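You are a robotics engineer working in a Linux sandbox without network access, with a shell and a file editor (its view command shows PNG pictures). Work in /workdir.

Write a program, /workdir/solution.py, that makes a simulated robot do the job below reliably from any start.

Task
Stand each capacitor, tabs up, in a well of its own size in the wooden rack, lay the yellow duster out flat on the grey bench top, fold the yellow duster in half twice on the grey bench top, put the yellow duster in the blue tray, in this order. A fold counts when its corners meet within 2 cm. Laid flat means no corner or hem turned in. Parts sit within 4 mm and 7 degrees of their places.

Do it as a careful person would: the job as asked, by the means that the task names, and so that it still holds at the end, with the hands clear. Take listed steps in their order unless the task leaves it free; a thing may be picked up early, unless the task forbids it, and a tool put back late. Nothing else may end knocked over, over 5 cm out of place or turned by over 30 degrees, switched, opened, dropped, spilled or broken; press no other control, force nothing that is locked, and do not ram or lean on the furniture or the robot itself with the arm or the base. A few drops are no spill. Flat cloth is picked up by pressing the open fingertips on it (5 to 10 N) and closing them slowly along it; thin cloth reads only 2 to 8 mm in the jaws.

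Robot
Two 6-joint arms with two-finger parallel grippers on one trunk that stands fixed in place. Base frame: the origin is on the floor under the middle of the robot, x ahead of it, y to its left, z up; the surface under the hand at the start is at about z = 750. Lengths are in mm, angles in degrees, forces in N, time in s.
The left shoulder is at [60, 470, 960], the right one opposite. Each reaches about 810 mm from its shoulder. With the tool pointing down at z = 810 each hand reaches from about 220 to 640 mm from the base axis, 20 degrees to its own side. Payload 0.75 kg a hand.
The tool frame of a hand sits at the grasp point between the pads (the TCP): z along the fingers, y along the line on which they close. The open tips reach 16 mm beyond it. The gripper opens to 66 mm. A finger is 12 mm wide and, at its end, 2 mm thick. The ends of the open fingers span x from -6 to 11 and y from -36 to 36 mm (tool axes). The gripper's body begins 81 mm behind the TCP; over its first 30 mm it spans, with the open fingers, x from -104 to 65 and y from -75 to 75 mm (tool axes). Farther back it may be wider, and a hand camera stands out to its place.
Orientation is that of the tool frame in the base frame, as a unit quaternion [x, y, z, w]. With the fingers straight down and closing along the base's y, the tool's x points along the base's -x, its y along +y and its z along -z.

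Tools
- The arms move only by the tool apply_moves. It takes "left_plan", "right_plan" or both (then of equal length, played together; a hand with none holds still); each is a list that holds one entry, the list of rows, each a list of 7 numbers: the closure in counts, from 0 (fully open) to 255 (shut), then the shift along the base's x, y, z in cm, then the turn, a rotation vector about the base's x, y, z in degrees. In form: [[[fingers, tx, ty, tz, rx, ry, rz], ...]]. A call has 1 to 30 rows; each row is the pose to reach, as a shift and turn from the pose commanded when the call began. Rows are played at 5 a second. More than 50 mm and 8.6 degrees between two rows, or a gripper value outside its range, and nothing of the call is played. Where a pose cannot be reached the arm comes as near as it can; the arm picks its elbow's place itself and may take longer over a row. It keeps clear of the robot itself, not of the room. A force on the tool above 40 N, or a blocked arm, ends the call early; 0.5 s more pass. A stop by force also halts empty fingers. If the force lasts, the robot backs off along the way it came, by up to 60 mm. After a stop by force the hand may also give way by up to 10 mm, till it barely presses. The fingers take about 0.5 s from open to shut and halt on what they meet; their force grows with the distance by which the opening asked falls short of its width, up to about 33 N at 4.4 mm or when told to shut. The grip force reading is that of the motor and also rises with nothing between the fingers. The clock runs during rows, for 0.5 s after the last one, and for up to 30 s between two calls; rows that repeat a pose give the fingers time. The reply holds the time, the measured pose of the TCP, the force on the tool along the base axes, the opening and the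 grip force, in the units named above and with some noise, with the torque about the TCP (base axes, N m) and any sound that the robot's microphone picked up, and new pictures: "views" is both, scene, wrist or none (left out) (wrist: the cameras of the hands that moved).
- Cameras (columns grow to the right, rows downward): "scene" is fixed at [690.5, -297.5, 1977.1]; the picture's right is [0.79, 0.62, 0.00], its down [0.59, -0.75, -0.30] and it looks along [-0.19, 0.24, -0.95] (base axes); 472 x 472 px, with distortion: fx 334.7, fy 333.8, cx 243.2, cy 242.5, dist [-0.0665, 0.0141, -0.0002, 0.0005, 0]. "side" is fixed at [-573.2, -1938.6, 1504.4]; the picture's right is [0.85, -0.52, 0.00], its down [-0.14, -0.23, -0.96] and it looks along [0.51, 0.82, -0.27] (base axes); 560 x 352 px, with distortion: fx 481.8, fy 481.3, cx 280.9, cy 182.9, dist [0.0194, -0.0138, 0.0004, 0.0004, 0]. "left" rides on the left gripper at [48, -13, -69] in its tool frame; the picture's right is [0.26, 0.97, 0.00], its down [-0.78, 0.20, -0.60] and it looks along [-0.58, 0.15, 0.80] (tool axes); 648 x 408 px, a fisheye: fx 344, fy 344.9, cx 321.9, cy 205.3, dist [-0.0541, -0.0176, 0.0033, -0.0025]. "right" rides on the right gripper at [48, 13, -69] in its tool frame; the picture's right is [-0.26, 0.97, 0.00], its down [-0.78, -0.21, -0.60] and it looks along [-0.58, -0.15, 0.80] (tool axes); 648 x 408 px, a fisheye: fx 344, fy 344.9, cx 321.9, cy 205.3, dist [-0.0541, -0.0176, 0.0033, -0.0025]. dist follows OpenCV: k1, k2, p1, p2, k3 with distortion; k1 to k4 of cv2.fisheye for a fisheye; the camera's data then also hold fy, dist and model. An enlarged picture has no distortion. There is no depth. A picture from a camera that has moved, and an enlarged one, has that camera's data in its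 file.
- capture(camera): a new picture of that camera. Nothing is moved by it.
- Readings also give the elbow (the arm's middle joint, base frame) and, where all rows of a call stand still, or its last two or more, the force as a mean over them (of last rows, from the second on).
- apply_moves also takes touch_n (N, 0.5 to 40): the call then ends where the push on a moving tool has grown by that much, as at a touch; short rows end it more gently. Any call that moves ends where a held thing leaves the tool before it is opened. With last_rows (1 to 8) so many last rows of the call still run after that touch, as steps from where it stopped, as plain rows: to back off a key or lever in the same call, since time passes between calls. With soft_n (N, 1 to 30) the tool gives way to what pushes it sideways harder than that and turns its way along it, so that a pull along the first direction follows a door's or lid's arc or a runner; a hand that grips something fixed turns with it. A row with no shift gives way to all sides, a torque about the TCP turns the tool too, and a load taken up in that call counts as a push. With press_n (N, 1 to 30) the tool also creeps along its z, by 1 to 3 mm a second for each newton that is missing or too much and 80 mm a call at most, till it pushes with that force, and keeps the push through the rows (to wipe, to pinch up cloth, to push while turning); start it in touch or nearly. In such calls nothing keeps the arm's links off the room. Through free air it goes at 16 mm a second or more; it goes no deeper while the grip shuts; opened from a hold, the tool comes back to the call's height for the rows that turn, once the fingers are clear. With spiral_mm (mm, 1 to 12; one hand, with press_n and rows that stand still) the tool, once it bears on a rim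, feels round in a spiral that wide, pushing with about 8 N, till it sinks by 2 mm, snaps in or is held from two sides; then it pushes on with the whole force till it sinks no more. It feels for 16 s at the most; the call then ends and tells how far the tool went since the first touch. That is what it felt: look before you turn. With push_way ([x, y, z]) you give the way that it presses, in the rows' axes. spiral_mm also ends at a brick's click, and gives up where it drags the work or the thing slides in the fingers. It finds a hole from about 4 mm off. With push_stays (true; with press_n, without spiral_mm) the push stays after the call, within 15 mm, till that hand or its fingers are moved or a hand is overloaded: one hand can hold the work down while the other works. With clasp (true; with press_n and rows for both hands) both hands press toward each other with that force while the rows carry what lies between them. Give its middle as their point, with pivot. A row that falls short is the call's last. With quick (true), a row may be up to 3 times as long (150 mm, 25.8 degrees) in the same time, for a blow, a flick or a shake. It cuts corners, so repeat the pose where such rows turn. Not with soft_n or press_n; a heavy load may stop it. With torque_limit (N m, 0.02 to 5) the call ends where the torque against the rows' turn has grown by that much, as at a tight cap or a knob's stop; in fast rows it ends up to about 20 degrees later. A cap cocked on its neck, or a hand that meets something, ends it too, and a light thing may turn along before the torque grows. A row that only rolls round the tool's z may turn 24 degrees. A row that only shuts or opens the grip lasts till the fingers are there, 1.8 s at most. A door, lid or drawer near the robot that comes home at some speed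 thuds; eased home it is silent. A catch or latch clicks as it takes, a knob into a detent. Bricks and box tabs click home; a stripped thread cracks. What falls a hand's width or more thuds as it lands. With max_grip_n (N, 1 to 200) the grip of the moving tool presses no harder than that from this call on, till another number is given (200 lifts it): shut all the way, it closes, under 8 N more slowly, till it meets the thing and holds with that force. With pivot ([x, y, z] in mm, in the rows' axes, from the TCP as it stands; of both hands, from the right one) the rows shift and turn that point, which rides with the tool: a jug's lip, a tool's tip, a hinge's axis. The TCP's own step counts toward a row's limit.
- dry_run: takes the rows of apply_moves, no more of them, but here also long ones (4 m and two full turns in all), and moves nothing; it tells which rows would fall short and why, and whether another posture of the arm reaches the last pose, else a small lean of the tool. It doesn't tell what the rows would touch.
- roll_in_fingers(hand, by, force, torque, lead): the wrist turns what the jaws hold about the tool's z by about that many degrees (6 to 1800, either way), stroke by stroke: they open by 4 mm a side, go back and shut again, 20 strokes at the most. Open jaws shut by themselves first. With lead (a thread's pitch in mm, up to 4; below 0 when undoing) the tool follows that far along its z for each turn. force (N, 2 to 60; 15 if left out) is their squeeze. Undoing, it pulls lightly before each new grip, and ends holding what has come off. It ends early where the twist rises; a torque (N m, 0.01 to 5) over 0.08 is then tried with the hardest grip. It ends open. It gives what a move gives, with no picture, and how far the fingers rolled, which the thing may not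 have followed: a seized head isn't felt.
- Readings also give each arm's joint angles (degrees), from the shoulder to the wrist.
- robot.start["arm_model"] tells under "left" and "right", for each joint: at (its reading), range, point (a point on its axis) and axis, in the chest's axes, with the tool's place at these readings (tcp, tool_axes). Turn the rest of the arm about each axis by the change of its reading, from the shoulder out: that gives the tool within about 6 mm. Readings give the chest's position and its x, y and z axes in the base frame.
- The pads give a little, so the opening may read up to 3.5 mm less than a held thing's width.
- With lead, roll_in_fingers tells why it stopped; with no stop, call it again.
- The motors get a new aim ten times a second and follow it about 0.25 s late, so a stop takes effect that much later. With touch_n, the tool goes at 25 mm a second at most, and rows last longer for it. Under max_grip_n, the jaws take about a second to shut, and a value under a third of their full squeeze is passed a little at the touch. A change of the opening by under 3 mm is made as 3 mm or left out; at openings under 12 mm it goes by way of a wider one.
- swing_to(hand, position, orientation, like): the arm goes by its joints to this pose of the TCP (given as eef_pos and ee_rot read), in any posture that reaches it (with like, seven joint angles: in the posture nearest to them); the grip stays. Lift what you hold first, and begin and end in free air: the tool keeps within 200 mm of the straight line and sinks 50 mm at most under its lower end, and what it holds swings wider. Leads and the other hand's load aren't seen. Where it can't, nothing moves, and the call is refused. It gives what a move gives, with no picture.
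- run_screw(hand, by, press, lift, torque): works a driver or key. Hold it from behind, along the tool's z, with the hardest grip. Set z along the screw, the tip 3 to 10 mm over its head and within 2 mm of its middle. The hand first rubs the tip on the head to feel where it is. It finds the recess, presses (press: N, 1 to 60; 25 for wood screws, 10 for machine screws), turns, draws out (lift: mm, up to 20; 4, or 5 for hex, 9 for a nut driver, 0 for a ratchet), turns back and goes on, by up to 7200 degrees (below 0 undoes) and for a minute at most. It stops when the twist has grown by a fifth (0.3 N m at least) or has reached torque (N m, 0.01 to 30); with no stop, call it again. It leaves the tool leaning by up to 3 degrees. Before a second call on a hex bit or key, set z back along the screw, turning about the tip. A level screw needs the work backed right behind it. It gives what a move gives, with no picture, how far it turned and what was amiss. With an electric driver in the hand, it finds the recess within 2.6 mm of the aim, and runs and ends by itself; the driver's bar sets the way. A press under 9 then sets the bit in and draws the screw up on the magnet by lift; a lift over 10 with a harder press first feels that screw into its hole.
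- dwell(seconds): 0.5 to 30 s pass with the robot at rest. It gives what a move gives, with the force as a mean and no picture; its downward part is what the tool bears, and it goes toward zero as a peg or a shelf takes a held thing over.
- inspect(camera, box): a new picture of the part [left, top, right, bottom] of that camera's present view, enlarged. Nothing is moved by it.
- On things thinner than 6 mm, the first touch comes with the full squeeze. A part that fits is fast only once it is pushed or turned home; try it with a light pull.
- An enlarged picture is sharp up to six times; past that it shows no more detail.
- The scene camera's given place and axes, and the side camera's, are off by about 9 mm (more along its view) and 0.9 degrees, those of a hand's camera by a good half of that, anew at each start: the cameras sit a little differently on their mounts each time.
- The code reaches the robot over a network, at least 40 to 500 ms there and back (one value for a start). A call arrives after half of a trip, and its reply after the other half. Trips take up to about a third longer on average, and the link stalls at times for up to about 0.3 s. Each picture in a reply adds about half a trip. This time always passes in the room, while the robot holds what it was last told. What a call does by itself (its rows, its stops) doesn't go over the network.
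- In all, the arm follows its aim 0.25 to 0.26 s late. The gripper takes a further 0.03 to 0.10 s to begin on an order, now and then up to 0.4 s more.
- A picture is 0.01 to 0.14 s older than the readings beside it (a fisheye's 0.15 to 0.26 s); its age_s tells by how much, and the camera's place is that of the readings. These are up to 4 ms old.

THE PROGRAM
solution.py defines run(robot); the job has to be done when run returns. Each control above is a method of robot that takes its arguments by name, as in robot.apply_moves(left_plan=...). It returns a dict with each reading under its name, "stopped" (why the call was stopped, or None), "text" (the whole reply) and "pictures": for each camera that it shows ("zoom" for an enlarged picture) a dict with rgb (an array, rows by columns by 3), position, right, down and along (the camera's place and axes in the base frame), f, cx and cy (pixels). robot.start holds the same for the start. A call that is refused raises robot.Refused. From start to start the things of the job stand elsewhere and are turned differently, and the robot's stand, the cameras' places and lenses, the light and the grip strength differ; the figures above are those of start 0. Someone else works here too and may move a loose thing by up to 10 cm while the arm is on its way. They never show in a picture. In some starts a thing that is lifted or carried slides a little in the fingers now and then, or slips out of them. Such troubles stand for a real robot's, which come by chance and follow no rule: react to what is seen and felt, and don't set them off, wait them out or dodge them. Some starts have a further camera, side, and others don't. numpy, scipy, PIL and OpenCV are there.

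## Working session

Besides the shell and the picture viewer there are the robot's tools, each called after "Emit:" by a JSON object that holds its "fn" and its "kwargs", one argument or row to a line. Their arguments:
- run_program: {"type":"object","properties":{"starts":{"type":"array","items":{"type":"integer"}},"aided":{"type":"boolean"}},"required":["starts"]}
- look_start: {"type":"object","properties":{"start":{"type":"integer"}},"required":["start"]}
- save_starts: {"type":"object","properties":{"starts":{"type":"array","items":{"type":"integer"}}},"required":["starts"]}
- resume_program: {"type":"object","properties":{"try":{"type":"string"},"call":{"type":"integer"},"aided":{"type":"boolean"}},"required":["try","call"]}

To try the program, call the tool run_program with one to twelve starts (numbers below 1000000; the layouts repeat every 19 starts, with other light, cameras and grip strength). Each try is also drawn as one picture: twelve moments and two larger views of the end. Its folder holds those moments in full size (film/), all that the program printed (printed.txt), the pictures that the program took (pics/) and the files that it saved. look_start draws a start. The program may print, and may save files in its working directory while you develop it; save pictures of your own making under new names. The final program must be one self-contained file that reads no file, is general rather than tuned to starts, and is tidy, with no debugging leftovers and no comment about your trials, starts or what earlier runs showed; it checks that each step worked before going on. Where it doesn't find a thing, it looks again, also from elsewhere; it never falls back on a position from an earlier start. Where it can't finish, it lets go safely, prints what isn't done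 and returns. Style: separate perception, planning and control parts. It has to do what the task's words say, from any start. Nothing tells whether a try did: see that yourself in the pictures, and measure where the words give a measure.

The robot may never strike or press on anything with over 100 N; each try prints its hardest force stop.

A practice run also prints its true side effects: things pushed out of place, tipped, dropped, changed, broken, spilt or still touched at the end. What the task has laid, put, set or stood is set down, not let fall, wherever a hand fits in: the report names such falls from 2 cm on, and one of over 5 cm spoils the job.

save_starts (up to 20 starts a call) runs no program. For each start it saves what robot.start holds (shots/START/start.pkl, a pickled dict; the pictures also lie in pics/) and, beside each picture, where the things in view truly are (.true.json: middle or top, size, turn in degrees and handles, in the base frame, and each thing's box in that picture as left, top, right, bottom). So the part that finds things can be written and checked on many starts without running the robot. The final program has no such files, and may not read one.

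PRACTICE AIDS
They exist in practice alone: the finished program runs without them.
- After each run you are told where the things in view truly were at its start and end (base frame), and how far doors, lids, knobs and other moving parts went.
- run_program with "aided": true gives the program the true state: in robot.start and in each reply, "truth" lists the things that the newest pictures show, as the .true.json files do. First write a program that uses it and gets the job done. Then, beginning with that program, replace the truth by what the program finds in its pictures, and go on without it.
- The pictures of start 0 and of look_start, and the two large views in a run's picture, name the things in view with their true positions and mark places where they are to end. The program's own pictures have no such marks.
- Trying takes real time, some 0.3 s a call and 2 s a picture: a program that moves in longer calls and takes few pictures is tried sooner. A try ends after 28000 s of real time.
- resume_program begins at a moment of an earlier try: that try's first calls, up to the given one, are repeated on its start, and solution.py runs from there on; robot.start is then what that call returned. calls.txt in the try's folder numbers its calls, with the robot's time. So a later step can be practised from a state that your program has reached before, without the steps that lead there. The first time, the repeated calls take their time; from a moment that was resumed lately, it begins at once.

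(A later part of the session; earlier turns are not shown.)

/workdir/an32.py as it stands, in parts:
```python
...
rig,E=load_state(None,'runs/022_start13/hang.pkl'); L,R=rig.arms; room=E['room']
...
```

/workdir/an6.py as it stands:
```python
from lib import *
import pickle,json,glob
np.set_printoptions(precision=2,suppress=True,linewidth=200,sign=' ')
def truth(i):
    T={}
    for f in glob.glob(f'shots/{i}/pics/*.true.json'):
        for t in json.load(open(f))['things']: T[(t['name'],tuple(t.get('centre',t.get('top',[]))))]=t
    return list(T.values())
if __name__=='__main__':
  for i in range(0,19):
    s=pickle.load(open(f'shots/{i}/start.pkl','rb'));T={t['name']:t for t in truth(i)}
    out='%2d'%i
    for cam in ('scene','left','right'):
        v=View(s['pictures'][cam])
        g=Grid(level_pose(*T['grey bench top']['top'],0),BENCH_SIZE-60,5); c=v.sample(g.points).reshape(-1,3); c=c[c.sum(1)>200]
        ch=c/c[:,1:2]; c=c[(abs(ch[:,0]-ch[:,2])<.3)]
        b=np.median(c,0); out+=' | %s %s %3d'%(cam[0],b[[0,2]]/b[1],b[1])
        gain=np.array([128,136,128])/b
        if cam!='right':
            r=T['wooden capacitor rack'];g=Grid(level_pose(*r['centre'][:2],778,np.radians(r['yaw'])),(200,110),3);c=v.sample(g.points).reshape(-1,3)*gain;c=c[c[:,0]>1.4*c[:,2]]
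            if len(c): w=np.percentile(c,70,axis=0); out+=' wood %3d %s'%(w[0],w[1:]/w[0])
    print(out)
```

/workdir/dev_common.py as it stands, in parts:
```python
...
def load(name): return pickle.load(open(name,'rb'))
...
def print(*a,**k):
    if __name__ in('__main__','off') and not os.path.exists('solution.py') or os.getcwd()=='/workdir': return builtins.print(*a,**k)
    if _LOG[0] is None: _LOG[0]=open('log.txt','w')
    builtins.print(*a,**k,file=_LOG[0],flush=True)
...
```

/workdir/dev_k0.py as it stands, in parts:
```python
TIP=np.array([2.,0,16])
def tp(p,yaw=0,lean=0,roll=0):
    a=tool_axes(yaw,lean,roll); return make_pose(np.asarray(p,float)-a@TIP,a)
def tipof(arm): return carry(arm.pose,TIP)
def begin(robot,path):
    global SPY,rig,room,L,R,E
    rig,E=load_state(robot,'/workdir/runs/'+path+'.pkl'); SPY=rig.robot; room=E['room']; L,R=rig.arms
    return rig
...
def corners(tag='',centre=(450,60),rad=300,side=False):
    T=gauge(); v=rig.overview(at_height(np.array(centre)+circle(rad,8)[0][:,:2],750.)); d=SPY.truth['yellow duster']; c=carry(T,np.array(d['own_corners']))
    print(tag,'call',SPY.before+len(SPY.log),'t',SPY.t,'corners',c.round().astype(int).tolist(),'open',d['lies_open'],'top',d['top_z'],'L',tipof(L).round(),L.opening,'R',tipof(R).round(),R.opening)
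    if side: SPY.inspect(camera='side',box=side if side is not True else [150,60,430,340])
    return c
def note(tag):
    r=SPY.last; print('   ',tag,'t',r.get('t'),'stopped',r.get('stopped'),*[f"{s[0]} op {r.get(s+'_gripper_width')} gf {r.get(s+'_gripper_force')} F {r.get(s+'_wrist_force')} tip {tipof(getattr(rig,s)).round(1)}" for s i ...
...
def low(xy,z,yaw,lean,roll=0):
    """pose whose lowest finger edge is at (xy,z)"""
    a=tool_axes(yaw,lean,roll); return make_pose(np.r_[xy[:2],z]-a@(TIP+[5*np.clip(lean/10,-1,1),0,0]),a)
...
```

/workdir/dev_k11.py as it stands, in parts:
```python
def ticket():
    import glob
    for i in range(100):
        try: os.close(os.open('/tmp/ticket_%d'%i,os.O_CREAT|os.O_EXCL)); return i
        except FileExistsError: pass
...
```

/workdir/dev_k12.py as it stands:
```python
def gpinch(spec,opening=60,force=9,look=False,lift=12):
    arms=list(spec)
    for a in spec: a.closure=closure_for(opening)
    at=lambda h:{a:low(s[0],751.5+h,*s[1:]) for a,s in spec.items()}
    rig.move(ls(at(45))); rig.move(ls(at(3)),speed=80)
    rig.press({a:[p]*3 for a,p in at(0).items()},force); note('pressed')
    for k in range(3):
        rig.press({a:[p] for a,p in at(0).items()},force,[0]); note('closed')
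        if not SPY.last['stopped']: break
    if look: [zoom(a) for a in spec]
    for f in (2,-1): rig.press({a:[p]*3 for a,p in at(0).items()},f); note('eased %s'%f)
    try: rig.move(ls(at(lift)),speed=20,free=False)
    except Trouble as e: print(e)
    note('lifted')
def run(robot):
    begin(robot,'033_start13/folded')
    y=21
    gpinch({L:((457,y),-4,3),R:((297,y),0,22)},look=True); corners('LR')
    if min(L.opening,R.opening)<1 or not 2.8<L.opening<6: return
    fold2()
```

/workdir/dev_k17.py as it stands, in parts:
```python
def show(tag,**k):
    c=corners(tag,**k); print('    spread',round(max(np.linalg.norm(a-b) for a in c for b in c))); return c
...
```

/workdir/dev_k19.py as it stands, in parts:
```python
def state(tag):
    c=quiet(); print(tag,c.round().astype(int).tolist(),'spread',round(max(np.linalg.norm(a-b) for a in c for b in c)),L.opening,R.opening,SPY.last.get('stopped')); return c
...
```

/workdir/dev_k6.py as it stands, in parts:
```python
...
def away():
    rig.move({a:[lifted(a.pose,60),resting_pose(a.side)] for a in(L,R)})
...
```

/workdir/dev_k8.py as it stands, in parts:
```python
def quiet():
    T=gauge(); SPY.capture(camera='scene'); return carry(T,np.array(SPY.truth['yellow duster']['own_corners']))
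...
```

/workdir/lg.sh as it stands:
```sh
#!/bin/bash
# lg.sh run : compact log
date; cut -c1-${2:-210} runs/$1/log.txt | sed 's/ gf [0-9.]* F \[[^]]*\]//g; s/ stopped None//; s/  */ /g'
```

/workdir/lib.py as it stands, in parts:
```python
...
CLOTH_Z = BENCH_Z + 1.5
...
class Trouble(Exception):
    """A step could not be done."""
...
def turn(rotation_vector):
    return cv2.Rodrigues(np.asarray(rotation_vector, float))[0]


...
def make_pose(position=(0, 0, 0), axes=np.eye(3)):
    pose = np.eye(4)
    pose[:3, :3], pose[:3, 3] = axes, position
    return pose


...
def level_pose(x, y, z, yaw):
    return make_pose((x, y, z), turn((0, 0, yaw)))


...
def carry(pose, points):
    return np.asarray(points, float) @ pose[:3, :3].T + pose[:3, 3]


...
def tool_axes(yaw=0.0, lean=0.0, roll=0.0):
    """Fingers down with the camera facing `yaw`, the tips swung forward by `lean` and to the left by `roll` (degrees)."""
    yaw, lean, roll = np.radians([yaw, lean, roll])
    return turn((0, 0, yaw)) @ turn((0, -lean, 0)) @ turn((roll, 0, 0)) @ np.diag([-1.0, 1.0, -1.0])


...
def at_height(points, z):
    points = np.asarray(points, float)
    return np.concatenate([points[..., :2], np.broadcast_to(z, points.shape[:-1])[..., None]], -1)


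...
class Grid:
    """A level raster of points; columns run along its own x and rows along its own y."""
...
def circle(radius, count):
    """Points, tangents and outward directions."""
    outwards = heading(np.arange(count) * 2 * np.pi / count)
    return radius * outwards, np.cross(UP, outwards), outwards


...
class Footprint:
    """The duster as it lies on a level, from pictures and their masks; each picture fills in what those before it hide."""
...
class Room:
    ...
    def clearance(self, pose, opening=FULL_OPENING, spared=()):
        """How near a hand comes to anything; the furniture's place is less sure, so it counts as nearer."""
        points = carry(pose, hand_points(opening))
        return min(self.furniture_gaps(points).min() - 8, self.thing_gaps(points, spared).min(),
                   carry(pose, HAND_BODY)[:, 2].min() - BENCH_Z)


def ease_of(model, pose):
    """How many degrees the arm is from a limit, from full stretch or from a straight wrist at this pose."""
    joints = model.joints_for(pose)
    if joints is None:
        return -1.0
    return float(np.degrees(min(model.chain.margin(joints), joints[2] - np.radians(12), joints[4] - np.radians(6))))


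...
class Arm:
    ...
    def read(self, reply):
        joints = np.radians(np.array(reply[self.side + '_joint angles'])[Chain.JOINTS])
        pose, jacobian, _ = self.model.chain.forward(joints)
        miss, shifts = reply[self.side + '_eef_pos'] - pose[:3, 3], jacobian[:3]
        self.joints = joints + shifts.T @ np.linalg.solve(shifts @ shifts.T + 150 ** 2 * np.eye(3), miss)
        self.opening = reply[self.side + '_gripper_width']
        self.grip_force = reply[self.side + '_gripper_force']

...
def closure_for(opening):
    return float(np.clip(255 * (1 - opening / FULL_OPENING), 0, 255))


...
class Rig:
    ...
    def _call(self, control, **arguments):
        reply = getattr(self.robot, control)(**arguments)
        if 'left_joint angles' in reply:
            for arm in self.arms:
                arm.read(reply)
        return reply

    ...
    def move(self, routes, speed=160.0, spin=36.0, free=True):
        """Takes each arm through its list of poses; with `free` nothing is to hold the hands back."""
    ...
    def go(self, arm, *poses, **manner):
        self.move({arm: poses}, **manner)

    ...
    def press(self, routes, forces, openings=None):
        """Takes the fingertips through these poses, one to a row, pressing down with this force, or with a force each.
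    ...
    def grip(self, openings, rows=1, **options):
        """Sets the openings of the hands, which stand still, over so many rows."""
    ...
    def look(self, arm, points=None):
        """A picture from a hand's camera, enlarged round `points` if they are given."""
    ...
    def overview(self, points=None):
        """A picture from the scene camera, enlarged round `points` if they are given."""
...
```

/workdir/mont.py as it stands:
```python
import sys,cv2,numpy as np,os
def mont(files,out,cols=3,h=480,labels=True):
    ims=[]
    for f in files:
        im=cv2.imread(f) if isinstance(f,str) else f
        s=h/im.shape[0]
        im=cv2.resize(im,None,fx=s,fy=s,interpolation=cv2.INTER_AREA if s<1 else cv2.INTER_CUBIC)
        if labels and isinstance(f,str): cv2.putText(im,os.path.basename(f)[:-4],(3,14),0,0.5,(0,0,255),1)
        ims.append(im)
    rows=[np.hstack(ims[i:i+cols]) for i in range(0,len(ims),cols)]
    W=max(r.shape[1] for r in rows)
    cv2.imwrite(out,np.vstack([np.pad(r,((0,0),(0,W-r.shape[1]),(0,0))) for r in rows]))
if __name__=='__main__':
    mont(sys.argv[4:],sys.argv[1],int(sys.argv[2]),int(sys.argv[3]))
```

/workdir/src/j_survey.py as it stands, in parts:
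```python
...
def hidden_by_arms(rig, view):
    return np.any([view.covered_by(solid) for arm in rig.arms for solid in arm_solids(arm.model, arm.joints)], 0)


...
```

View /workdir/v/a.png

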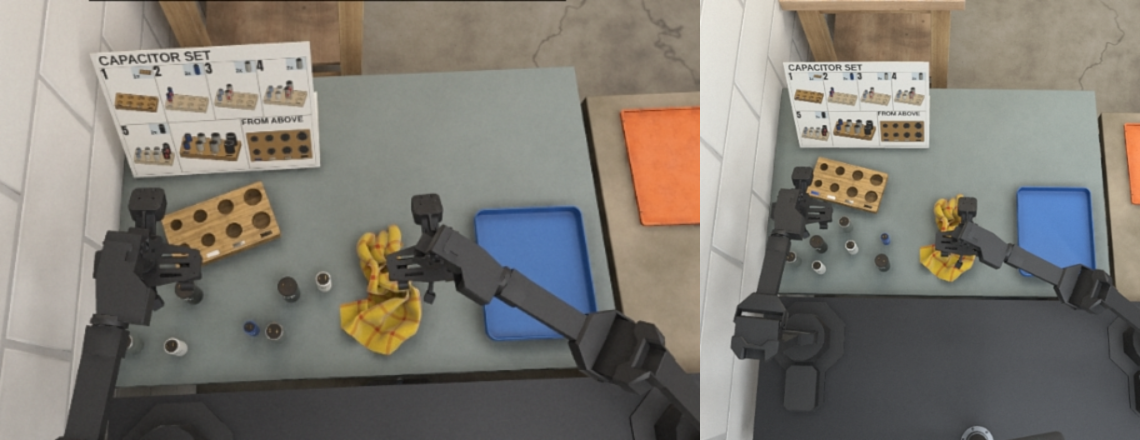

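```bash
cd /workdir
cat > dev_k21.py <<'E'
def fp_now(centre=(400,20),rad=230):
    v=rig.overview(at_height(np.array(centre)+circle(rad,8)[0][:,:2],750.))
    return Footprint([(v,hidden_by_arms(rig,v))],Grid(level_pose(*centre,CLOTH_Z+3,0),(2*rad,2*rad),1.0))
def take(a,mid,yaw,lean,op=30,force=9):
    at=lambda h:low(mid,751.5+h,yaw,lean)
    a.closure=closure_for(op); rig.go(a,at(45)); rig.go(a,at(4),speed=80); rig.press({a:[at(0)]*3},force)
    for k in range(3):
        rig.press({a:[at(0)]},force,[0])
        if not SPY.last['stopped']: break
    for f in (2,-1): rig.press({a:[at(0)]*3},f)
    rig.go(a,at(15),speed=40,free=False); note('taken')
def one(pts,speed=100,yaw=0,lean=5): rig.go(R,*[tp(p,yaw,lean) for p in pts],speed=speed,free=False)
def run(robot):
    begin(robot,'053_start13/folded2')
    c=state('start'); fp=fp_now(); p=fp.points; x=405; y=p[np.abs(p[:,0]-x)<8][:,1].min(); print('apex',y,p.min(0),p.max(0))
    take(R,(x,y+11),0,5); state('taken')
    one([(x,y+40,850),(x,y+80,900),(x,y+90,945)]); c=state('hang'); SPY.inspect(camera='side',box=[220,130,380,290])
    Ln=945-c[:,2].min(); print('len',Ln); X=465
    one([(X,-190,945),(X,-190,757+Ln)]); state('in tray'); r=Ln-23
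    arc=lambda a,s=1,y0=-138,r=r:(X,y0+s*r*np.sin(np.radians(a)),780+r*np.cos(np.radians(a)))
    one([arc(0),arc(15),arc(30)]); state('30'); SPY.inspect(camera='side',box=[220,130,380,290])
    one([arc(45),arc(60),arc(75)]); state('75')
    one([arc(90,r=r+10),(X,30,765),(X,70,763)]); state('laid'); corners('laid',centre=(440,0),rad=150)
    one([(X,30,850),(X,-20,905),(X,-50,925)]); state('hang')
    one([(X,-80,753+Ln)]); r=Ln-27
    one([arc(a,-1,-135,r) for a in (0,15,30)]); state('30')
    one([arc(a,-1,-135,r) for a in (45,60,75,90)]+[(X,-320,770)]); state('tray'); corners('tray',centre=(440,-250),rad=150)
E
python3 build.py dev_k0.py dev_k6.py dev_k7.py dev_k8.py dev_k9.py dev_k11.py dev_k12.py dev_k17.py dev_k19.py dev_k21.py; cat src/j_survey.py | head -40
```

```text
# ======================================================================================================
# The job: looking round
# ======================================================================================================

def hidden_by_arms(rig, view):
    return np.any([view.covered_by(solid) for arm in rig.arms for solid in arm_solids(arm.model, arm.joints)], 0)


def hand_view(rig, arm):
    """A picture from a hand's camera and the mask of what its fingers hide."""
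    view = rig.look(arm)
    return view, hidden_by_fingers(view, arm.pose, arm.opening)


def rack_points(rack, margin=15.0):
    return carry(rack, box_corners(RACK_SIZE + 2 * margin))


def find_furniture(rig, room):
    scene = rig.overview()
    room.bench = find_bench(scene)
    room.card = find_card(scene, room.bench)
    room.tray = find_tray(scene, level_pose(500, 0, BENCH_Z + TRAY_SIZE[2], 0), 400, 88)


def hidden_by_capacitors(room, view):
    return np.any([view.covered_by(each.hull(1.5)) for each in room.capacitors] + [np.zeros(view.rgb.shape[:2], bool)], 0)


def rack_from_above(rig, room):
    """Finds the rack with the scene camera; gives that camera's shot of it."""
    view = rig.overview()
    rough = search_rack(view, level_pose(520, 200, RACK_TOP_Z, -np.pi / 2), 320, 88, hidden_by_arms(rig, view))
    view = rig.overview(rack_points(rough, 25))
    hidden = hidden_by_arms(rig, view)
    room.place_rack(search_rack(view, rough, 12, 4, hidden))
    hidden |= hidden_by_capacitors(room, view)
    level, free = (fit_rack(view, room.rack, level, hidden) for level in (True, False))
```

Emit:
{"fn": "resume_program", "kwargs": {
  "try": "runs/053_start13",
  "call": 440,
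  "aided": true
}}

```text
start 13: the program crashed; ended at 757 s after 10 calls; force stops 0; side effects: duster is still touched; picture: runs/058_start13/film.png
truly, at the start (base frame, mm): wooden capacitor rack middle [621.0, 366.0, 764.0], turned -72.0 degrees; blue capacitor middle [427.0, 353.0, 782.0], turned -123.0 degrees; blue capacitor middle [353.0, 551.0, 782.0], turned -109.0 degrees; white capacitor middle [352.0, 221.0, 785.0], turned -55.0 degrees; white capacitor middle [349.0, 462.0, 785.0], turned -62.0 degrees; silver capacitor middle [417.0, 456.0, 789.0], turned -81.0 degrees; silver capacitor middle [478.0, 445.0, 789.0], turned -80.0 degrees; black capacitor middle [476.0, 505.0, 793.0], turned -93.0 degrees; black capacitor middle [310.0, 282.0, 793.0], turned -96.0 degrees; yellow duster middle [431.0, 66.0, 768.0], its own corners [[517.0, 90.0, 751.0], [569.0, 37.0, 763.0], [298.0, 75.0, 752.0], [399.0, 164.0, 751.0]], 26% lying open; grey bench top top [600.0, 115.0, 750.0], turned 90.0 degrees; duster tray top [450.0, -250.0, 754.0], turned -90.0 degrees; blue tray middle [450.0, -250.0, 765.0], turned -90.0 degrees
truly, at the end (base frame, mm): wooden capacitor rack middle [622.0, 366.0, 764.0], turned -72.0 degrees; blue capacitor middle [630.0, 461.0, 790.0], turned -113.0 degrees; blue capacitor middle [575.0, 443.0, 790.0], turned -139.0 degrees; white capacitor middle [592.0, 392.0, 793.0], turned -25.0 degrees; white capacitor middle [647.0, 409.0, 793.0], turned -52.0 degrees; silver capacitor middle [608.0, 337.0, 797.0], turned -89.0 degrees; silver capacitor middle [664.0, 354.0, 797.0], turned -111.0 degrees; black capacitor middle [682.0, 296.0, 801.0], turned -73.0 degrees; black capacitor middle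 [627.0, 278.0, 801.0], turned -117.0 degrees; yellow duster middle [379.0, 45.0, 756.0], its own corners [[480.0, 97.0, 753.0], [468.0, 117.0, 755.0], [471.0, 119.0, 752.0], [463.0, 117.0, 752.0]], 25% lying open; grey bench top top [600.0, 115.0, 750.0], turned 90.0 degrees; duster tray top [449.0, -251.0, 754.0], turned -90.0 degrees; blue tray middle [449.0, -251.0, 765.0], turned -90.0 degrees
Traceback (most recent call last):
  File "solution.py", line 2239, in run
    one([(x,y+40,850),(x,y+80,900),(x,y+90,945)]); c=state('hang'); SPY.inspect(camera='side',box=[220,130,380,290])
    ~~~^^^^^^^^^^^^^^^^^^^^^^^^^^^^^^^^^^^^^^^^^^
  File "solution.py", line 2234, in one
    def one(pts,speed=100,yaw=0,lean=5): rig.go(R,*[tp(p,yaw,lean) for p in pts],speed=speed,free=False)
                                         ~~~~~~^^^^^^^^^^^^^^^^^^^^^^^^^^^^^^^^^^^^^^^^^^^^^^^^^^^^^^^^^
  File "solution.py", line 1477, in go
    self.move({arm: poses}, **manner)
    ~~~~~~~~~^^^^^^^^^^^^^^^^^^^^^^^^
  File "solution.py", line 1460, in move
    tracks = [arm.joints_along(poses) for arm, poses in zip(arms, timed)]
              ~~~~~~~~~~~~~~~~^^^^^^^
  File "solution.py", line 1348, in joints_along
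    raise Trouble(f'the {self.side} arm does not reach {np.round(pose[:3, 3])}')
<run_path>.Trouble: the right arm does not reach [ 406.   28.  882.]
```

```bash
cd /workdir && python3 - <<'E'
s=open('dev_k21.py').read()
s=s.replace("def one(pts,speed=100,yaw=0,lean=5): rig.go(R,*[tp(p,yaw,lean) for p in pts],speed=speed,free=False)",
'''def rolled(a,p,yaw,lean):
    for r in range(0,60,3):
        for sg in (1,-1):
            q=tp(p,yaw,lean,r*sg)
            if ease_of(a.model,q)>10: return q
    raise Trouble(str(p))
def one(pts,speed=100,yaw=0,lean=5): rig.go(R,*[rolled(R,p,yaw,lean) for p in pts],speed=speed,free=False)''')
open('dev_k21.py','w').write(s)
E
python3 build.py dev_k0.py dev_k6.py dev_k7.py dev_k8.py dev_k9.py dev_k11.py dev_k12.py dev_k17.py dev_k19.py dev_k21.py; python3 - <<'E'
from an32 import *
for p in [(405,20,850),(405,60,900),(405,70,945),(465,-190,945),(465,-190,915),(465,-138,917),(465,-50,885),(465,0,780),(465,70,763),(465,30,850),(465,-20,905)]:
    print(p,[r for r in range(0,60,3) if ease_of(R.model,tp(p,0,5,r))>10][:1])
E
```

```text
(405, 20, 850) [3]
(405, 60, 900) [15]
(405, 70, 945) [21]
(465, -190, 945) [0]
(465, -190, 915) [0]
(465, -138, 917) [0]
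(465, -50, 885) [0]
(465, 0, 780) [12]
(465, 70, 763) [42]
(465, 30, 850) [18]
(465, -20, 905) [6]
```

Emit:
{"fn": "resume_program", "kwargs": {
  "try": "runs/053_start13",
  "call": 440,
  "aided": true
}}

```text
start 13: the program ran to its end; ended at 787 s after 31 calls; force stops 0; side effects: duster is still touched; picture: runs/059_start13/film.png
truly, at the start (base frame, mm): wooden capacitor rack middle [621.0, 366.0, 764.0], turned -72.0 degrees; blue capacitor middle [427.0, 353.0, 782.0], turned -123.0 degrees; blue capacitor middle [353.0, 551.0, 782.0], turned -109.0 degrees; white capacitor middle [352.0, 221.0, 785.0], turned -55.0 degrees; white capacitor middle [349.0, 462.0, 785.0], turned -62.0 degrees; silver capacitor middle [417.0, 456.0, 789.0], turned -81.0 degrees; silver capacitor middle [478.0, 445.0, 789.0], turned -80.0 degrees; black capacitor middle [476.0, 505.0, 793.0], turned -93.0 degrees; black capacitor middle [310.0, 282.0, 793.0], turned -96.0 degrees; yellow duster middle [431.0, 66.0, 768.0], its own corners [[517.0, 90.0, 751.0], [569.0, 37.0, 763.0], [298.0, 75.0, 752.0], [399.0, 164.0, 751.0]], 26% lying open; grey bench top top [600.0, 115.0, 750.0], turned 90.0 degrees; duster tray top [450.0, -250.0, 754.0], turned -90.0 degrees; blue tray middle [450.0, -250.0, 765.0], turned -90.0 degrees
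truly, at the end (base frame, mm): wooden capacitor rack middle [622.0, 366.0, 764.0], turned -72.0 degrees; blue capacitor middle [630.0, 461.0, 790.0], turned -113.0 degrees; blue capacitor middle [575.0, 443.0, 790.0], turned -139.0 degrees; white capacitor middle [592.0, 392.0, 793.0], turned -25.0 degrees; white capacitor middle [647.0, 409.0, 793.0], turned -52.0 degrees; silver capacitor middle [608.0, 337.0, 797.0], turned -89.0 degrees; silver capacitor middle [664.0, 354.0, 797.0], turned -111.0 degrees; black capacitor middle [682.0, 296.0, 801.0], turned -73.0 degrees; black capacitor middle [627.0, 278.0, 801.0], turned -117.0 degrees; yellow duster middle [451.0, -257.0, 761.0], its own corners [[557.0, -212.0, 756.0], [533.0, -208.0, 762.0], [555.0, -201.0, 761.0], [548.0, -199.0, 759.0]], 24% lying open; grey bench top top [600.0, 115.0, 750.0], turned 90.0 degrees; duster tray top [449.0, -251.0, 754.0], turned -90.0 degrees; blue tray middle [449.0, -251.0, 765.0], turned -90.0 degrees; wire brush middle [380.0, -750.0, 770.0], turned 160.0 degrees
```

```bash
cd /workdir && ./lg.sh 059_start13
```

```text
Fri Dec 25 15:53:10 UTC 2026
start [[482, 93, 754], [473, 121, 755], [475, 120, 751], [466, 114, 751]] spread 29 30.0 30.5 None
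apex -25.0 [276. -30. 754.5] [ 480. 124. 754.5]
 taken t 756.6 l op 30.0 tip [ 259.1 499.8 1023.6] r op 4.3 tip [408.7 -12.7 767.8]
taken [[482, 93, 753], [469, 115, 755], [472, 117, 751], [465, 113, 751]] spread 26 30.0 4.3 None
hang [[476, 49, 815], [454, 75, 812], [464, 64, 810], [464, 61, 807]] spread 34 30.0 4.3 None
len 138.0
in tray [[543, -204, 771], [520, -176, 765], [530, -180, 764], [530, -194, 762]] spread 37 30.0 4.3 None
30 [[551, -134, 781], [502, -67, 751], [546, -133, 777], [547, -137, 780]] spread 88 30.0 4.3 None
75 [[551, -109, 753], [512, -74, 751], [550, -105, 751], [548, -111, 751]] spread 52 30.0 4.3 None
laid [[553, -35, 752], [523, 2, 751], [552, -32, 751], [550, -37, 751]] spread 48 30.0 4.3 None
laid call 463 t 774.4 corners [[553, -35, 752], [523, 2, 751], [552, -32, 751], [550, -37, 751]] open 0.21 top 796.0 L [ 260. 500. 1024.] 30.0 R [ 471. 71. 767.] 4.3
hang [[530, -77, 793], [503, -42, 797], [528, -45, 789], [523, -61, 785]] spread 44 30.0 3.8 None
30 [[542, -130, 772], [514, -122, 771], [535, -121, 767], [530, -121, 764]] spread 29 30.0 3.8 None
tray [[559, -216, 756], [535, -212, 762], [557, -204, 761], [550, -203, 759]] spread 25 30.0 4.1 None
tray call 471 t 786.7 corners [[559, -216, 756], [535, -212, 762], [557, -205, 761], [550, -203, 759]] open 0.24 top 789.0 L [ 259. 500. 1024.] 30.0 R [ 469. -319. 771.] 4.1
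```

```bash
cd /workdir
cat > dev_k22.py <<'E'
def pair(base,mid,y,z,roll=0,dx=0,dl=(0,0,0),dr=(0,0,0),gap=0):
    T=make_pose((mid[0]+dx,y,z),turn((np.radians(roll),0,0)))@make_pose(-mid)
    out={}
    for a,d,s in((L,dl,1),(R,dr,-1)):
        p=T@base[a]; tip=carry(p,TIP)+(s*gap/2,0,0); ax=turn(np.radians(d))@p[:3,:3]; out[a]=make_pose(tip-ax@TIP,ax)
    return out
def go2(ps,speed=110): rig.move({a:[p[a] for p in ps] for a in(L,R)},speed=speed,free=False)
def hs(tag):
    c=quiet(); t=tipof(L); d=(c-t)[[0,3,2,1]]; print(tag,'y',d[:,1].round(),'x',d[:,0].round(),'z',d[:,2].round(),'spread',round(max(np.linalg.norm(a-b) for a in c for b in c)),L.opening,R.opening)
def run(robot):
    begin(robot,'053_start13/folded')
    gpinch({L:((455,24),0,3),R:((297,24),0,22)}); state('LR')
    if min(L.opening,R.opening)<1: return
    base={a:a.pose for a in(L,R)}; mid=(tipof(L)+tipof(R))/2
    P_=lambda *a,**k:pair(base,mid,*a,**k)
    go2([P_(35,830),P_(60,915)]); hs('rigid')
    SPY.inspect(camera='side',box=[220,130,380,290]); rig.look(L); rig.look(R)
    for k in (dict(gap=3),dict(gap=-4),dict(dl=(0,8,0)),dict(dl=(0,-8,0)),dict(dr=(0,-8,0)),dict(dl=(0,0,10)),dict(dl=(0,0,-10)),dict(dl=(-15,0,0)),dict(dr=(15,0,0)),{}):
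        try: go2([P_(65,915,**k)]); rig._call('dwell',seconds=0.7); hs(str(k))
        except Trouble as e: print(k,e)
E
python3 build.py dev_k0.py dev_k6.py dev_k7.py dev_k8.py dev_k9.py dev_k11.py dev_k12.py dev_k17.py dev_k19.py dev_k22.py
```

```text
(no output)
```

Emit:
{"fn": "resume_program", "kwargs": {
  "try": "runs/053_start13",
  "call": 419,
  "aided": true
}}

```text
start 13: the program ran to its end; ended at 762 s after 42 calls; force stops 0; side effects: duster is still touched; picture: runs/060_start13/film.png
truly, at the start (base frame, mm): wooden capacitor rack middle [621.0, 366.0, 764.0], turned -72.0 degrees; blue capacitor middle [427.0, 353.0, 782.0], turned -123.0 degrees; blue capacitor middle [353.0, 551.0, 782.0], turned -109.0 degrees; white capacitor middle [352.0, 221.0, 785.0], turned -55.0 degrees; white capacitor middle [349.0, 462.0, 785.0], turned -62.0 degrees; silver capacitor middle [417.0, 456.0, 789.0], turned -81.0 degrees; silver capacitor middle [478.0, 445.0, 789.0], turned -80.0 degrees; black capacitor middle [476.0, 505.0, 793.0], turned -93.0 degrees; black capacitor middle [310.0, 282.0, 793.0], turned -96.0 degrees; yellow duster middle [431.0, 66.0, 768.0], its own corners [[517.0, 90.0, 751.0], [569.0, 37.0, 763.0], [298.0, 75.0, 752.0], [399.0, 164.0, 751.0]], 26% lying open; grey bench top top [600.0, 115.0, 750.0], turned 90.0 degrees; duster tray top [450.0, -250.0, 754.0], turned -90.0 degrees; blue tray middle [450.0, -250.0, 765.0], turned -90.0 degrees
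truly, at the end (base frame, mm): wooden capacitor rack middle [622.0, 366.0, 764.0], turned -72.0 degrees; blue capacitor middle [630.0, 461.0, 790.0], turned -113.0 degrees; blue capacitor middle [575.0, 443.0, 790.0], turned -139.0 degrees; white capacitor middle [592.0, 392.0, 793.0], turned -25.0 degrees; white capacitor middle [647.0, 409.0, 793.0], turned -52.0 degrees; silver capacitor middle [608.0, 337.0, 797.0], turned -89.0 degrees; silver capacitor middle [664.0, 354.0, 797.0], turned -111.0 degrees; black capacitor middle [682.0, 296.0, 801.0], turned -73.0 degrees; black capacitor middle [627.0, 278.0, 801.0], turned -117.0 degrees; yellow duster middle [387.0, 67.0, 859.0], its own corners [[483.0, 40.0, 797.0], [482.0, 82.0, 796.0], [479.0, 82.0, 791.0], [474.0, 50.0, 790.0]], 9% lying open; grey bench top top [600.0, 115.0, 750.0], turned 90.0 degrees; duster tray top [449.0, -251.0, 754.0], turned -90.0 degrees; blue tray middle [449.0, -251.0, 765.0], turned -90.0 degrees
```

```bash
cd /workdir && ./lg.sh 060_start13 | grep -v "pressed\|closed\|eased"; ls runs/060_start13/pics
```

```text
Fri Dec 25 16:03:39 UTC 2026
 lifted t 727.2 l op 2.7 tip [ 457.7 21. 770.4] r op 3.8 tip [ 301.7 24.4 763.7]
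LR [[472, -107, 751], [481, 147, 753], [479, 147, 751], [467, -109, 751]] spread 256 2.7 3.8 None
rigid y [-23. -13. 14. 14.] x [ 29. 22. 24. 26.] z [-124. -131. -130. -125.] spread 38 2.7 3.8
{'gap': 3} y [-29. -18. 15. 15.] x [ 26. 19. 22. 25.] z [-125. -132. -131. -126.] spread 45 2.7 3.8
{'gap': -4} y [-29. -17. 17. 16.] x [ 28. 21. 23. 26.] z [-125. -131. -130. -126.] spread 47 2.7 3.8
{'dl': (0, 8, 0)} the left arm does not reach [ 461. 63. 934.]
{'dl': (0, -8, 0)} y [-27. -17. 15. 15.] x [ 28. 21. 25. 26.] z [-125. -133. -131. -126.] spread 43 2.7 3.8
{'dr': (0, -8, 0)} y [-27. -17. 15. 15.] x [ 27. 20. 24. 25.] z [-125. -133. -131. -126.] spread 43 2.7 3.8
{'dl': (0, 0, 10)} y [-24. -14. 17. 19.] x [ 30. 21. 23. 25.] z [-125. -131. -130. -124.] spread 43 2.7 3.8
{'dl': (0, 0, -10)} y [-31. -17. 13. 13.] x [ 27. 20. 25. 28.] z [-124. -131. -130. -126.] spread 44 2.7 3.8
{'dl': (-15, 0, 0)} y [-37. -25. 9. 10.] x [ 26. 19. 20. 22.] z [-121. -129. -132. -129.] spread 48 2.7 3.8
{'dr': (15, 0, 0)} y [-25. -15. 15. 15.] x [ 27. 18. 22. 24.] z [-125. -132. -130. -126.] spread 41 2.7 3.8
{} y [-26. -16. 16. 16.] x [ 28. 19. 24. 27.] z [-125. -132. -131. -126.] spread 43 2.7 3.8
481_zoom.json
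481_zoom.png
489_scene.json
489_scene.png
491_scene.json
491_scene.png
492_zoom.json
492_zoom.png
493_left.json
493_left.png
494_right.json
494_right.png
497_scene.json
497_scene.png
500_scene.json
500_scene.png
503_scene.json
503_scene.png
506_scene.json
506_scene.png
511_scene.json
511_scene.png
514_scene.json
514_scene.png
517_scene.json
517_scene.png
520_scene.json
520_scene.png
523_scene.json
523_scene.png
```

```bash
cd /workdir && python3 mont.py v/a.png 3 400 runs/060_start13/pics/492_zoom.png runs/060_start13/pics/493_left.png runs/060_start13/pics/494_right.png
```

```text
(no output)
```

View /workdir/v/a.png

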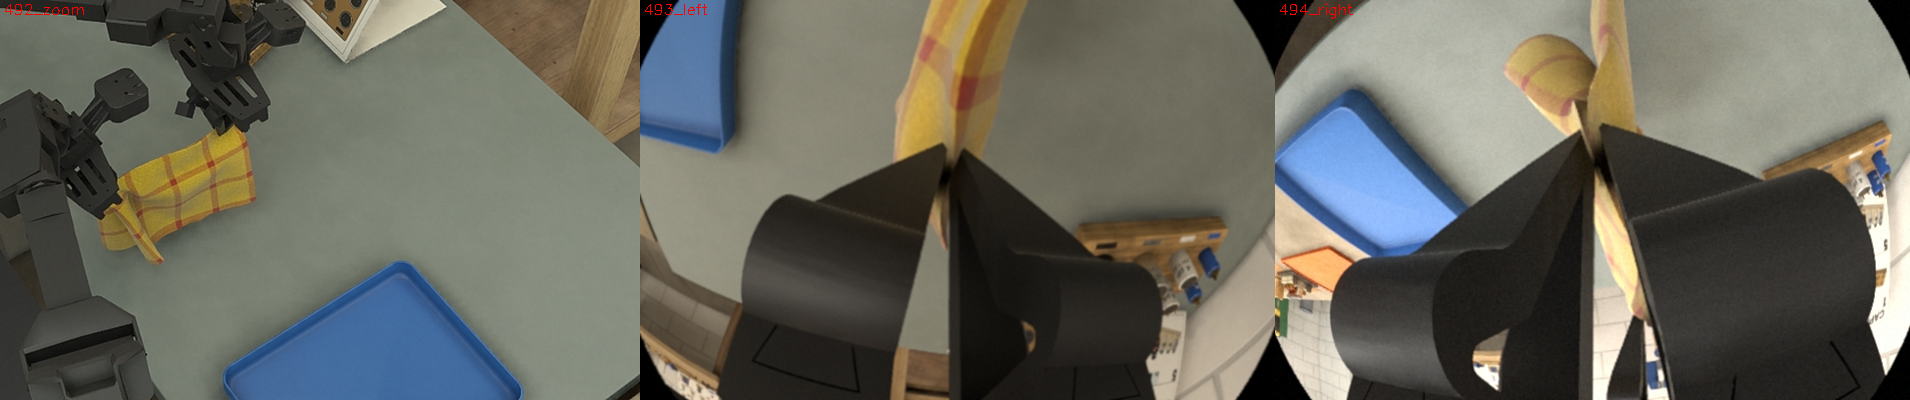

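```bash
cd /workdir && python3 - <<'E'
import json,glob,numpy as np
for s in range(19):
    f=f'shots/{s}/pics/000_side.json'
    try: d=json.load(open(f)); print(s,np.round(d['position']),np.round(d['along'],2))
    except Exception as e: print(s,'-')
E
python3 mont.py v/a.png 2 420 shots/0/pics/000_side.png shots/16/pics/000_scene.png
```

```text
0 [ -573. -1939.  1504.] [ 0.51  0.82 -0.27]
1 [ 994. -858. 1264.] [-0.46  0.75 -0.48]
2 [ 133.  140. 2023.] [ 0.3  -0.01 -0.96]
3 [-268. -793. 1825.] [ 0.56  0.55 -0.62]
4 [ -912. -2476.  1482.] [ 0.52  0.83 -0.19]
5 [  34. -590. 2121.] [ 0.35  0.42 -0.84]
6 [ 142. -514. 1814.] [ 0.37  0.44 -0.82]
7 [ 188.  248. 1958.] [ 0.27 -0.11 -0.96]
8 [ -843. -1587.  1813.] [ 0.59  0.7  -0.39]
9 [ -594. -1904.  1630.] [ 0.5   0.81 -0.31]
10 [  868. -1618.  1559.] [-0.22  0.89 -0.4 ]
11 [  679. -1278.  1345.] [-0.13  0.92 -0.37]
12 [  64. -920. 1134.] [ 0.47  0.85 -0.26]
13 [ -12. -697. 2050.] [ 0.36  0.5  -0.79]
14 [ 161. -859. 1322.] [ 0.45  0.77 -0.45]
15 [-220. -695. 1956.] [ 0.5   0.47 -0.73]
16 [  45.  -11. 1980.] [ 0.35  0.12 -0.93]
17 [ -442. -1406.  1374.] [ 0.55  0.79 -0.27]
18 [ -403. -1421.  1515.] [ 0.51  0.79 -0.34]
```

View /workdir/v/a.png

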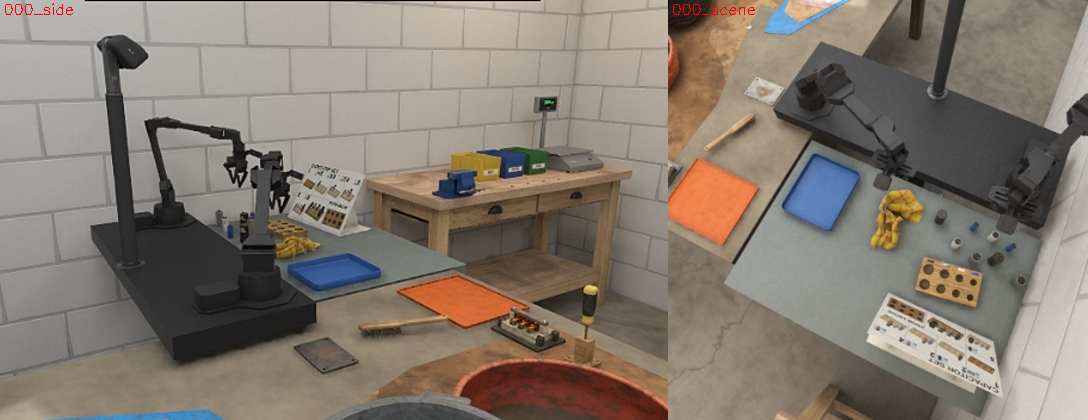

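```bash
cd /workdir
cat > dev_k23.py <<'E'
def squeeze(a,mid,yaw,lean,op=30,force=7):
    at=lambda h:low(mid,751.5+h,yaw,lean)
    a.closure=closure_for(op); rig.go(a,at(30)); rig.go(a,at(4),speed=80); rig.press({a:[at(0)]*3},force)
    rig.press({a:[at(0)]*2},force,[0,0]); o=a.opening; rig.press({a:[at(0)]*2},force,[op,op]); rig.go(a,at(30),free=False); print('squeezed',o)
def run(robot):
    begin(robot,'053_start13/folded')
    i=ticket(); print('variant',i)
    if i==1:
        fp=fp_now(); p=fp.points
        for y in (-10,58,24):
            x=p[np.abs(p[:,1]-y)<8][:,0].min(); print(x); squeeze(R,(x+11,y),90,10)
        rig.go(R,low((297,0),820,45,15)); state('sq'); rig.look(R)
    gpinch({L:((457,24),-4,3),R:((297,24),0,22)}); state('LR')
    if min(L.opening,R.opening)<1: return
    base={a:a.pose for a in(L,R)}; mid=(tipof(L)+tipof(R))/2
    P_=lambda y,z,l,r:pair(base,mid,y,z,dl=(l,0,0),dr=(r,0,0))
    go2([P_(28,830,-8,0),P_(20,915,-15,-5)]); hs('hang')
    go2([P_(0,905,-70,-22)]); rig._call('dwell',seconds=0.7); hs('tilted'); SPY.inspect(camera='side',box=[220,130,380,290])
    go2([P_(15,875,-70,-18),P_(55,840,-70,-5)],speed=100); hs('early')
    go2([P_(108,800,-55,8),P_(142,774,-35,14),P_(150,767,-30,14)],speed=100); hs('laid')
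    rig.grip({L:30,R:30},rows=1); away(); show('end',centre=(380,70),rad=150)
E
rm -f /tmp/ticket_*; python3 build.py dev_k0.py dev_k6.py dev_k7.py dev_k8.py dev_k9.py dev_k11.py dev_k12.py dev_k17.py dev_k19.py dev_k21.py dev_k22.py dev_k23.py
python3 - <<'E'
from an32 import *
def pr(y,z,l,r):
    out=[]
    for a,x,yaw,lean,d in ((L,459,-4,3,l),(R,302,0,22,r)):
        ax=turn(np.radians((d,0,0)))@tool_axes(yaw,lean); p=make_pose(np.array([x,y,z])-ax@TIP,ax); out.append((round(ease_of(a.model,p)),round(room.clearance(p,0))))
    print(y,z,l,r,out)
for a in [(28,830,-8,0),(20,915,-15,-5),(0,905,-70,-22),(15,875,-70,-18),(55,840,-70,-5),(108,800,-55,8),(142,774,-35,14),(150,767,-30,14)]: pr(*a)
E
```

```text
28 830 -8 0 [(18, 141), (28, 45)]
20 915 -15 -5 [(25, 208), (31, 118)]
0 905 -70 -22 [(31, 109), (20, 97)]
15 875 -70 -18 [(29, 79), (18, 72)]
55 840 -70 -5 [(27, 44), (19, 51)]
108 800 -55 8 [(30, 31), (14, 27)]
142 774 -35 14 [(32, 44), (7, 16)]
150 767 -30 14 [(31, 46), (3, 13)]
```

Emit:
{"fn": "resume_program", "kwargs": {
  "try": "runs/053_start13",
  "call": 419,
  "aided": true
}}

```text
start 13: the program ran to its end; ended at 748 s after 21 calls; force stops 0; side effects: none; picture: runs/061_start13/film.png
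truly, at the start (base frame, mm): wooden capacitor rack middle [621.0, 366.0, 764.0], turned -72.0 degrees; blue capacitor middle [427.0, 353.0, 782.0], turned -123.0 degrees; blue capacitor middle [353.0, 551.0, 782.0], turned -109.0 degrees; white capacitor middle [352.0, 221.0, 785.0], turned -55.0 degrees; white capacitor middle [349.0, 462.0, 785.0], turned -62.0 degrees; silver capacitor middle [417.0, 456.0, 789.0], turned -81.0 degrees; silver capacitor middle [478.0, 445.0, 789.0], turned -80.0 degrees; black capacitor middle [476.0, 505.0, 793.0], turned -93.0 degrees; black capacitor middle [310.0, 282.0, 793.0], turned -96.0 degrees; yellow duster middle [431.0, 66.0, 768.0], its own corners [[517.0, 90.0, 751.0], [569.0, 37.0, 763.0], [298.0, 75.0, 752.0], [399.0, 164.0, 751.0]], 26% lying open; grey bench top top [600.0, 115.0, 750.0], turned 90.0 degrees; duster tray top [450.0, -250.0, 754.0], turned -90.0 degrees; blue tray middle [450.0, -250.0, 765.0], turned -90.0 degrees
truly, at the end (base frame, mm): wooden capacitor rack middle [622.0, 366.0, 764.0], turned -72.0 degrees; blue capacitor middle [630.0, 461.0, 790.0], turned -113.0 degrees; blue capacitor middle [575.0, 443.0, 790.0], turned -139.0 degrees; white capacitor middle [592.0, 392.0, 793.0], turned -25.0 degrees; white capacitor middle [647.0, 409.0, 793.0], turned -52.0 degrees; silver capacitor middle [608.0, 337.0, 797.0], turned -89.0 degrees; silver capacitor middle [664.0, 354.0, 797.0], turned -111.0 degrees; black capacitor middle [682.0, 296.0, 801.0], turned -73.0 degrees; black capacitor middle [627.0, 278.0, 801.0], turned -117.0 degrees; yellow duster middle [377.0, 106.0, 755.0], its own corners [[465.0, 22.0, 759.0], [466.0, 41.0, 751.0], [458.0, 21.0, 751.0], [454.0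, 16.0, 751.0]], 27% lying open; grey bench top top [600.0, 115.0, 750.0], turned 90.0 degrees; duster tray top [449.0, -251.0, 754.0], turned -90.0 degrees; blue tray middle [449.0, -251.0, 765.0], turned -90.0 degrees; wire brush middle [380.0, -750.0, 770.0], turned 160.0 degrees; steel motor plate middle [120.0, -750.0, 753.0], turned 90.0 degrees
```

Emit:
{"fn": "resume_program", "kwargs": {
  "try": "runs/053_start13",
  "call": 419,
  "aided": true
}}

```text
start 13: the program ran to its end; ended at 790 s after 46 calls; force stops 0; side effects: none; picture: runs/062_start13/film.png
truly, at the start (base frame, mm): wooden capacitor rack middle [621.0, 366.0, 764.0], turned -72.0 degrees; blue capacitor middle [427.0, 353.0, 782.0], turned -123.0 degrees; blue capacitor middle [353.0, 551.0, 782.0], turned -109.0 degrees; white capacitor middle [352.0, 221.0, 785.0], turned -55.0 degrees; white capacitor middle [349.0, 462.0, 785.0], turned -62.0 degrees; silver capacitor middle [417.0, 456.0, 789.0], turned -81.0 degrees; silver capacitor middle [478.0, 445.0, 789.0], turned -80.0 degrees; black capacitor middle [476.0, 505.0, 793.0], turned -93.0 degrees; black capacitor middle [310.0, 282.0, 793.0], turned -96.0 degrees; yellow duster middle [431.0, 66.0, 768.0], its own corners [[517.0, 90.0, 751.0], [569.0, 37.0, 763.0], [298.0, 75.0, 752.0], [399.0, 164.0, 751.0]], 26% lying open; grey bench top top [600.0, 115.0, 750.0], turned 90.0 degrees; duster tray top [450.0, -250.0, 754.0], turned -90.0 degrees; blue tray middle [450.0, -250.0, 765.0], turned -90.0 degrees
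truly, at the end (base frame, mm): wooden capacitor rack middle [622.0, 366.0, 764.0], turned -72.0 degrees; blue capacitor middle [630.0, 461.0, 790.0], turned -113.0 degrees; blue capacitor middle [575.0, 443.0, 790.0], turned -139.0 degrees; white capacitor middle [592.0, 392.0, 793.0], turned -25.0 degrees; white capacitor middle [647.0, 409.0, 793.0], turned -52.0 degrees; silver capacitor middle [608.0, 337.0, 797.0], turned -89.0 degrees; silver capacitor middle [664.0, 354.0, 797.0], turned -111.0 degrees; black capacitor middle [682.0, 296.0, 801.0], turned -73.0 degrees; black capacitor middle [627.0, 278.0, 801.0], turned -117.0 degrees; yellow duster middle [331.0, 88.0, 761.0], its own corners [[444.0, 21.0, 751.0], [429.0, 31.0, 751.0], [333.0, 148.0, 751.0], [329.0, -40.0, 755.0]], 31% lying open; grey bench top top [600.0, 115.0, 750.0], turned 90.0 degrees; duster tray top [449.0, -251.0, 754.0], turned -90.0 degrees; blue tray middle [449.0, -251.0, 765.0], turned -90.0 degrees; wire brush middle [380.0, -750.0, 770.0], turned 160.0 degrees; steel motor plate middle [120.0, -750.0, 753.0], turned 90.0 degrees
```

```bash
cd /workdir && for r in 061 062; do ./lg.sh ${r}_start13 | grep -v "pressed\|closed\|eased"; done
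```

```text
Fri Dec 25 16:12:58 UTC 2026
variant 0
 lifted t 727.1 l op 2.4 tip [ 459.7 20.7 766.4] r op 3.8 tip [ 301.8 23.4 763. ]
LR [[469, -109, 751], [486, 119, 752], [480, 146, 752], [463, -111, 751]] spread 258 2.4 3.8 None
hang y [-34. -23. 6. 9.] x [ 26. 11. 17. 24.] z [-118. -132. -134. -111.] spread 44 2.4 3.8
tilted y [-48. -32. 0. -5.] x [ 30. 16. 19. 22.] z [-101. -122. -129. -110.] spread 57 2.4 3.8
early y [-73. -72. -37. -18.] x [ 26. 6. 13. 14.] z [-86. -86. -86. -86.] spread 56 2.4 3.8
laid y [-131. -137. -131. -110.] x [ 9. -3. 2. 9.] z [-11. -15. -15. -15.] spread 30 2.4 3.8
end call 440 t 747.4 corners [[467, 18, 759], [468, 37, 751], [460, 17, 751], [456, 12, 751]] open 0.27 top 776.0 L [ 260. 499. 1024.] 30.2 R [ 278. -441. 1003.] 29.7
 spread 28
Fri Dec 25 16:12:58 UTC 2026
variant 1
280.0
squeezed 2.2
279.0
squeezed 2.2
279.0
squeezed 5.1
sq [[461, -122, 752], [455, 167, 753], [454, 168, 751], [456, -126, 751]] spread 294 30.0 30.0 None
 lifted t 769.8 l op 1.4 tip [ 460.2 24.9 762.8] r op 1.9 tip [ 301.7 25. 766.5]
LR [[463, -103, 752], [458, 147, 754], [461, 150, 751], [453, -111, 751]] spread 261 1.4 1.9 None
hang y [ -1. -68. 77. 9.] x [ -16. -106. -106. -16.] z [-135. -160. -160. -129.] spread 145 1.4 1.9
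tilted y [ -5. -47. 100. 3.] x [ -11. -113. -119. -15.] z [-133. -149. -150. -131.] spread 152 1.1 1.9
early y [ -60. -104. 69. -44.] x [ -11. -114. -130. -23.] z [-85. -85. -83. -85.] spread 176 1.1 1.9
laid y [-129. -193. -5. -121.] x [ -13. -129. -124. -29.] z [-13. -9. -13. -13.] spread 188 1.1 1.9
end call 465 t 790.1 corners [[446, 17, 751], [431, 27, 751], [335, 144, 751], [331, -44, 755]] open 0.31 top 789.0 L [ 257. 500. 1023.] 30.2 R [ 278. -441. 1005.] 30.0
 spread 188
```

```bash
cd /workdir && ls runs/061_start13/pics runs/061_start13/film; python3 - <<'E'
import cv2,glob,numpy as np
fs=sorted(glob.glob('runs/061_start13/pics/*.png'))
ims=[]
for f in fs:
    im=cv2.imread(f)
    if 'scene' in f: continue
    ims.append(cv2.resize(im,(480,480)))
im=cv2.imread([f for f in fs if 'scene' in f][0]); print(im.shape)
from off import *
E
python3 mont.py v/a.png 3 460 $(ls runs/061_start13/pics/*zoom.png) $(ls runs/061_start13/pics/*scene.png | head -1)
```

```text
runs/061_start13/film:
00_708s.png
01_727s.png
02_727s.png
03_730s.png
04_730s.png
05_735s.png
06_735s.png
07_738s.png
08_738s.png
09_741s.png
10_741s.png
11_748s.png

runs/061_start13/pics:
481_zoom.json
481_zoom.png
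489_scene.json
489_scene.png
491_scene.json
491_scene.png
494_scene.json
494_scene.png
495_zoom.json
495_zoom.png
497_scene.json
497_scene.png
499_scene.json
499_scene.png
502_zoom.json
502_zoom.png
(472, 472, 3)
```

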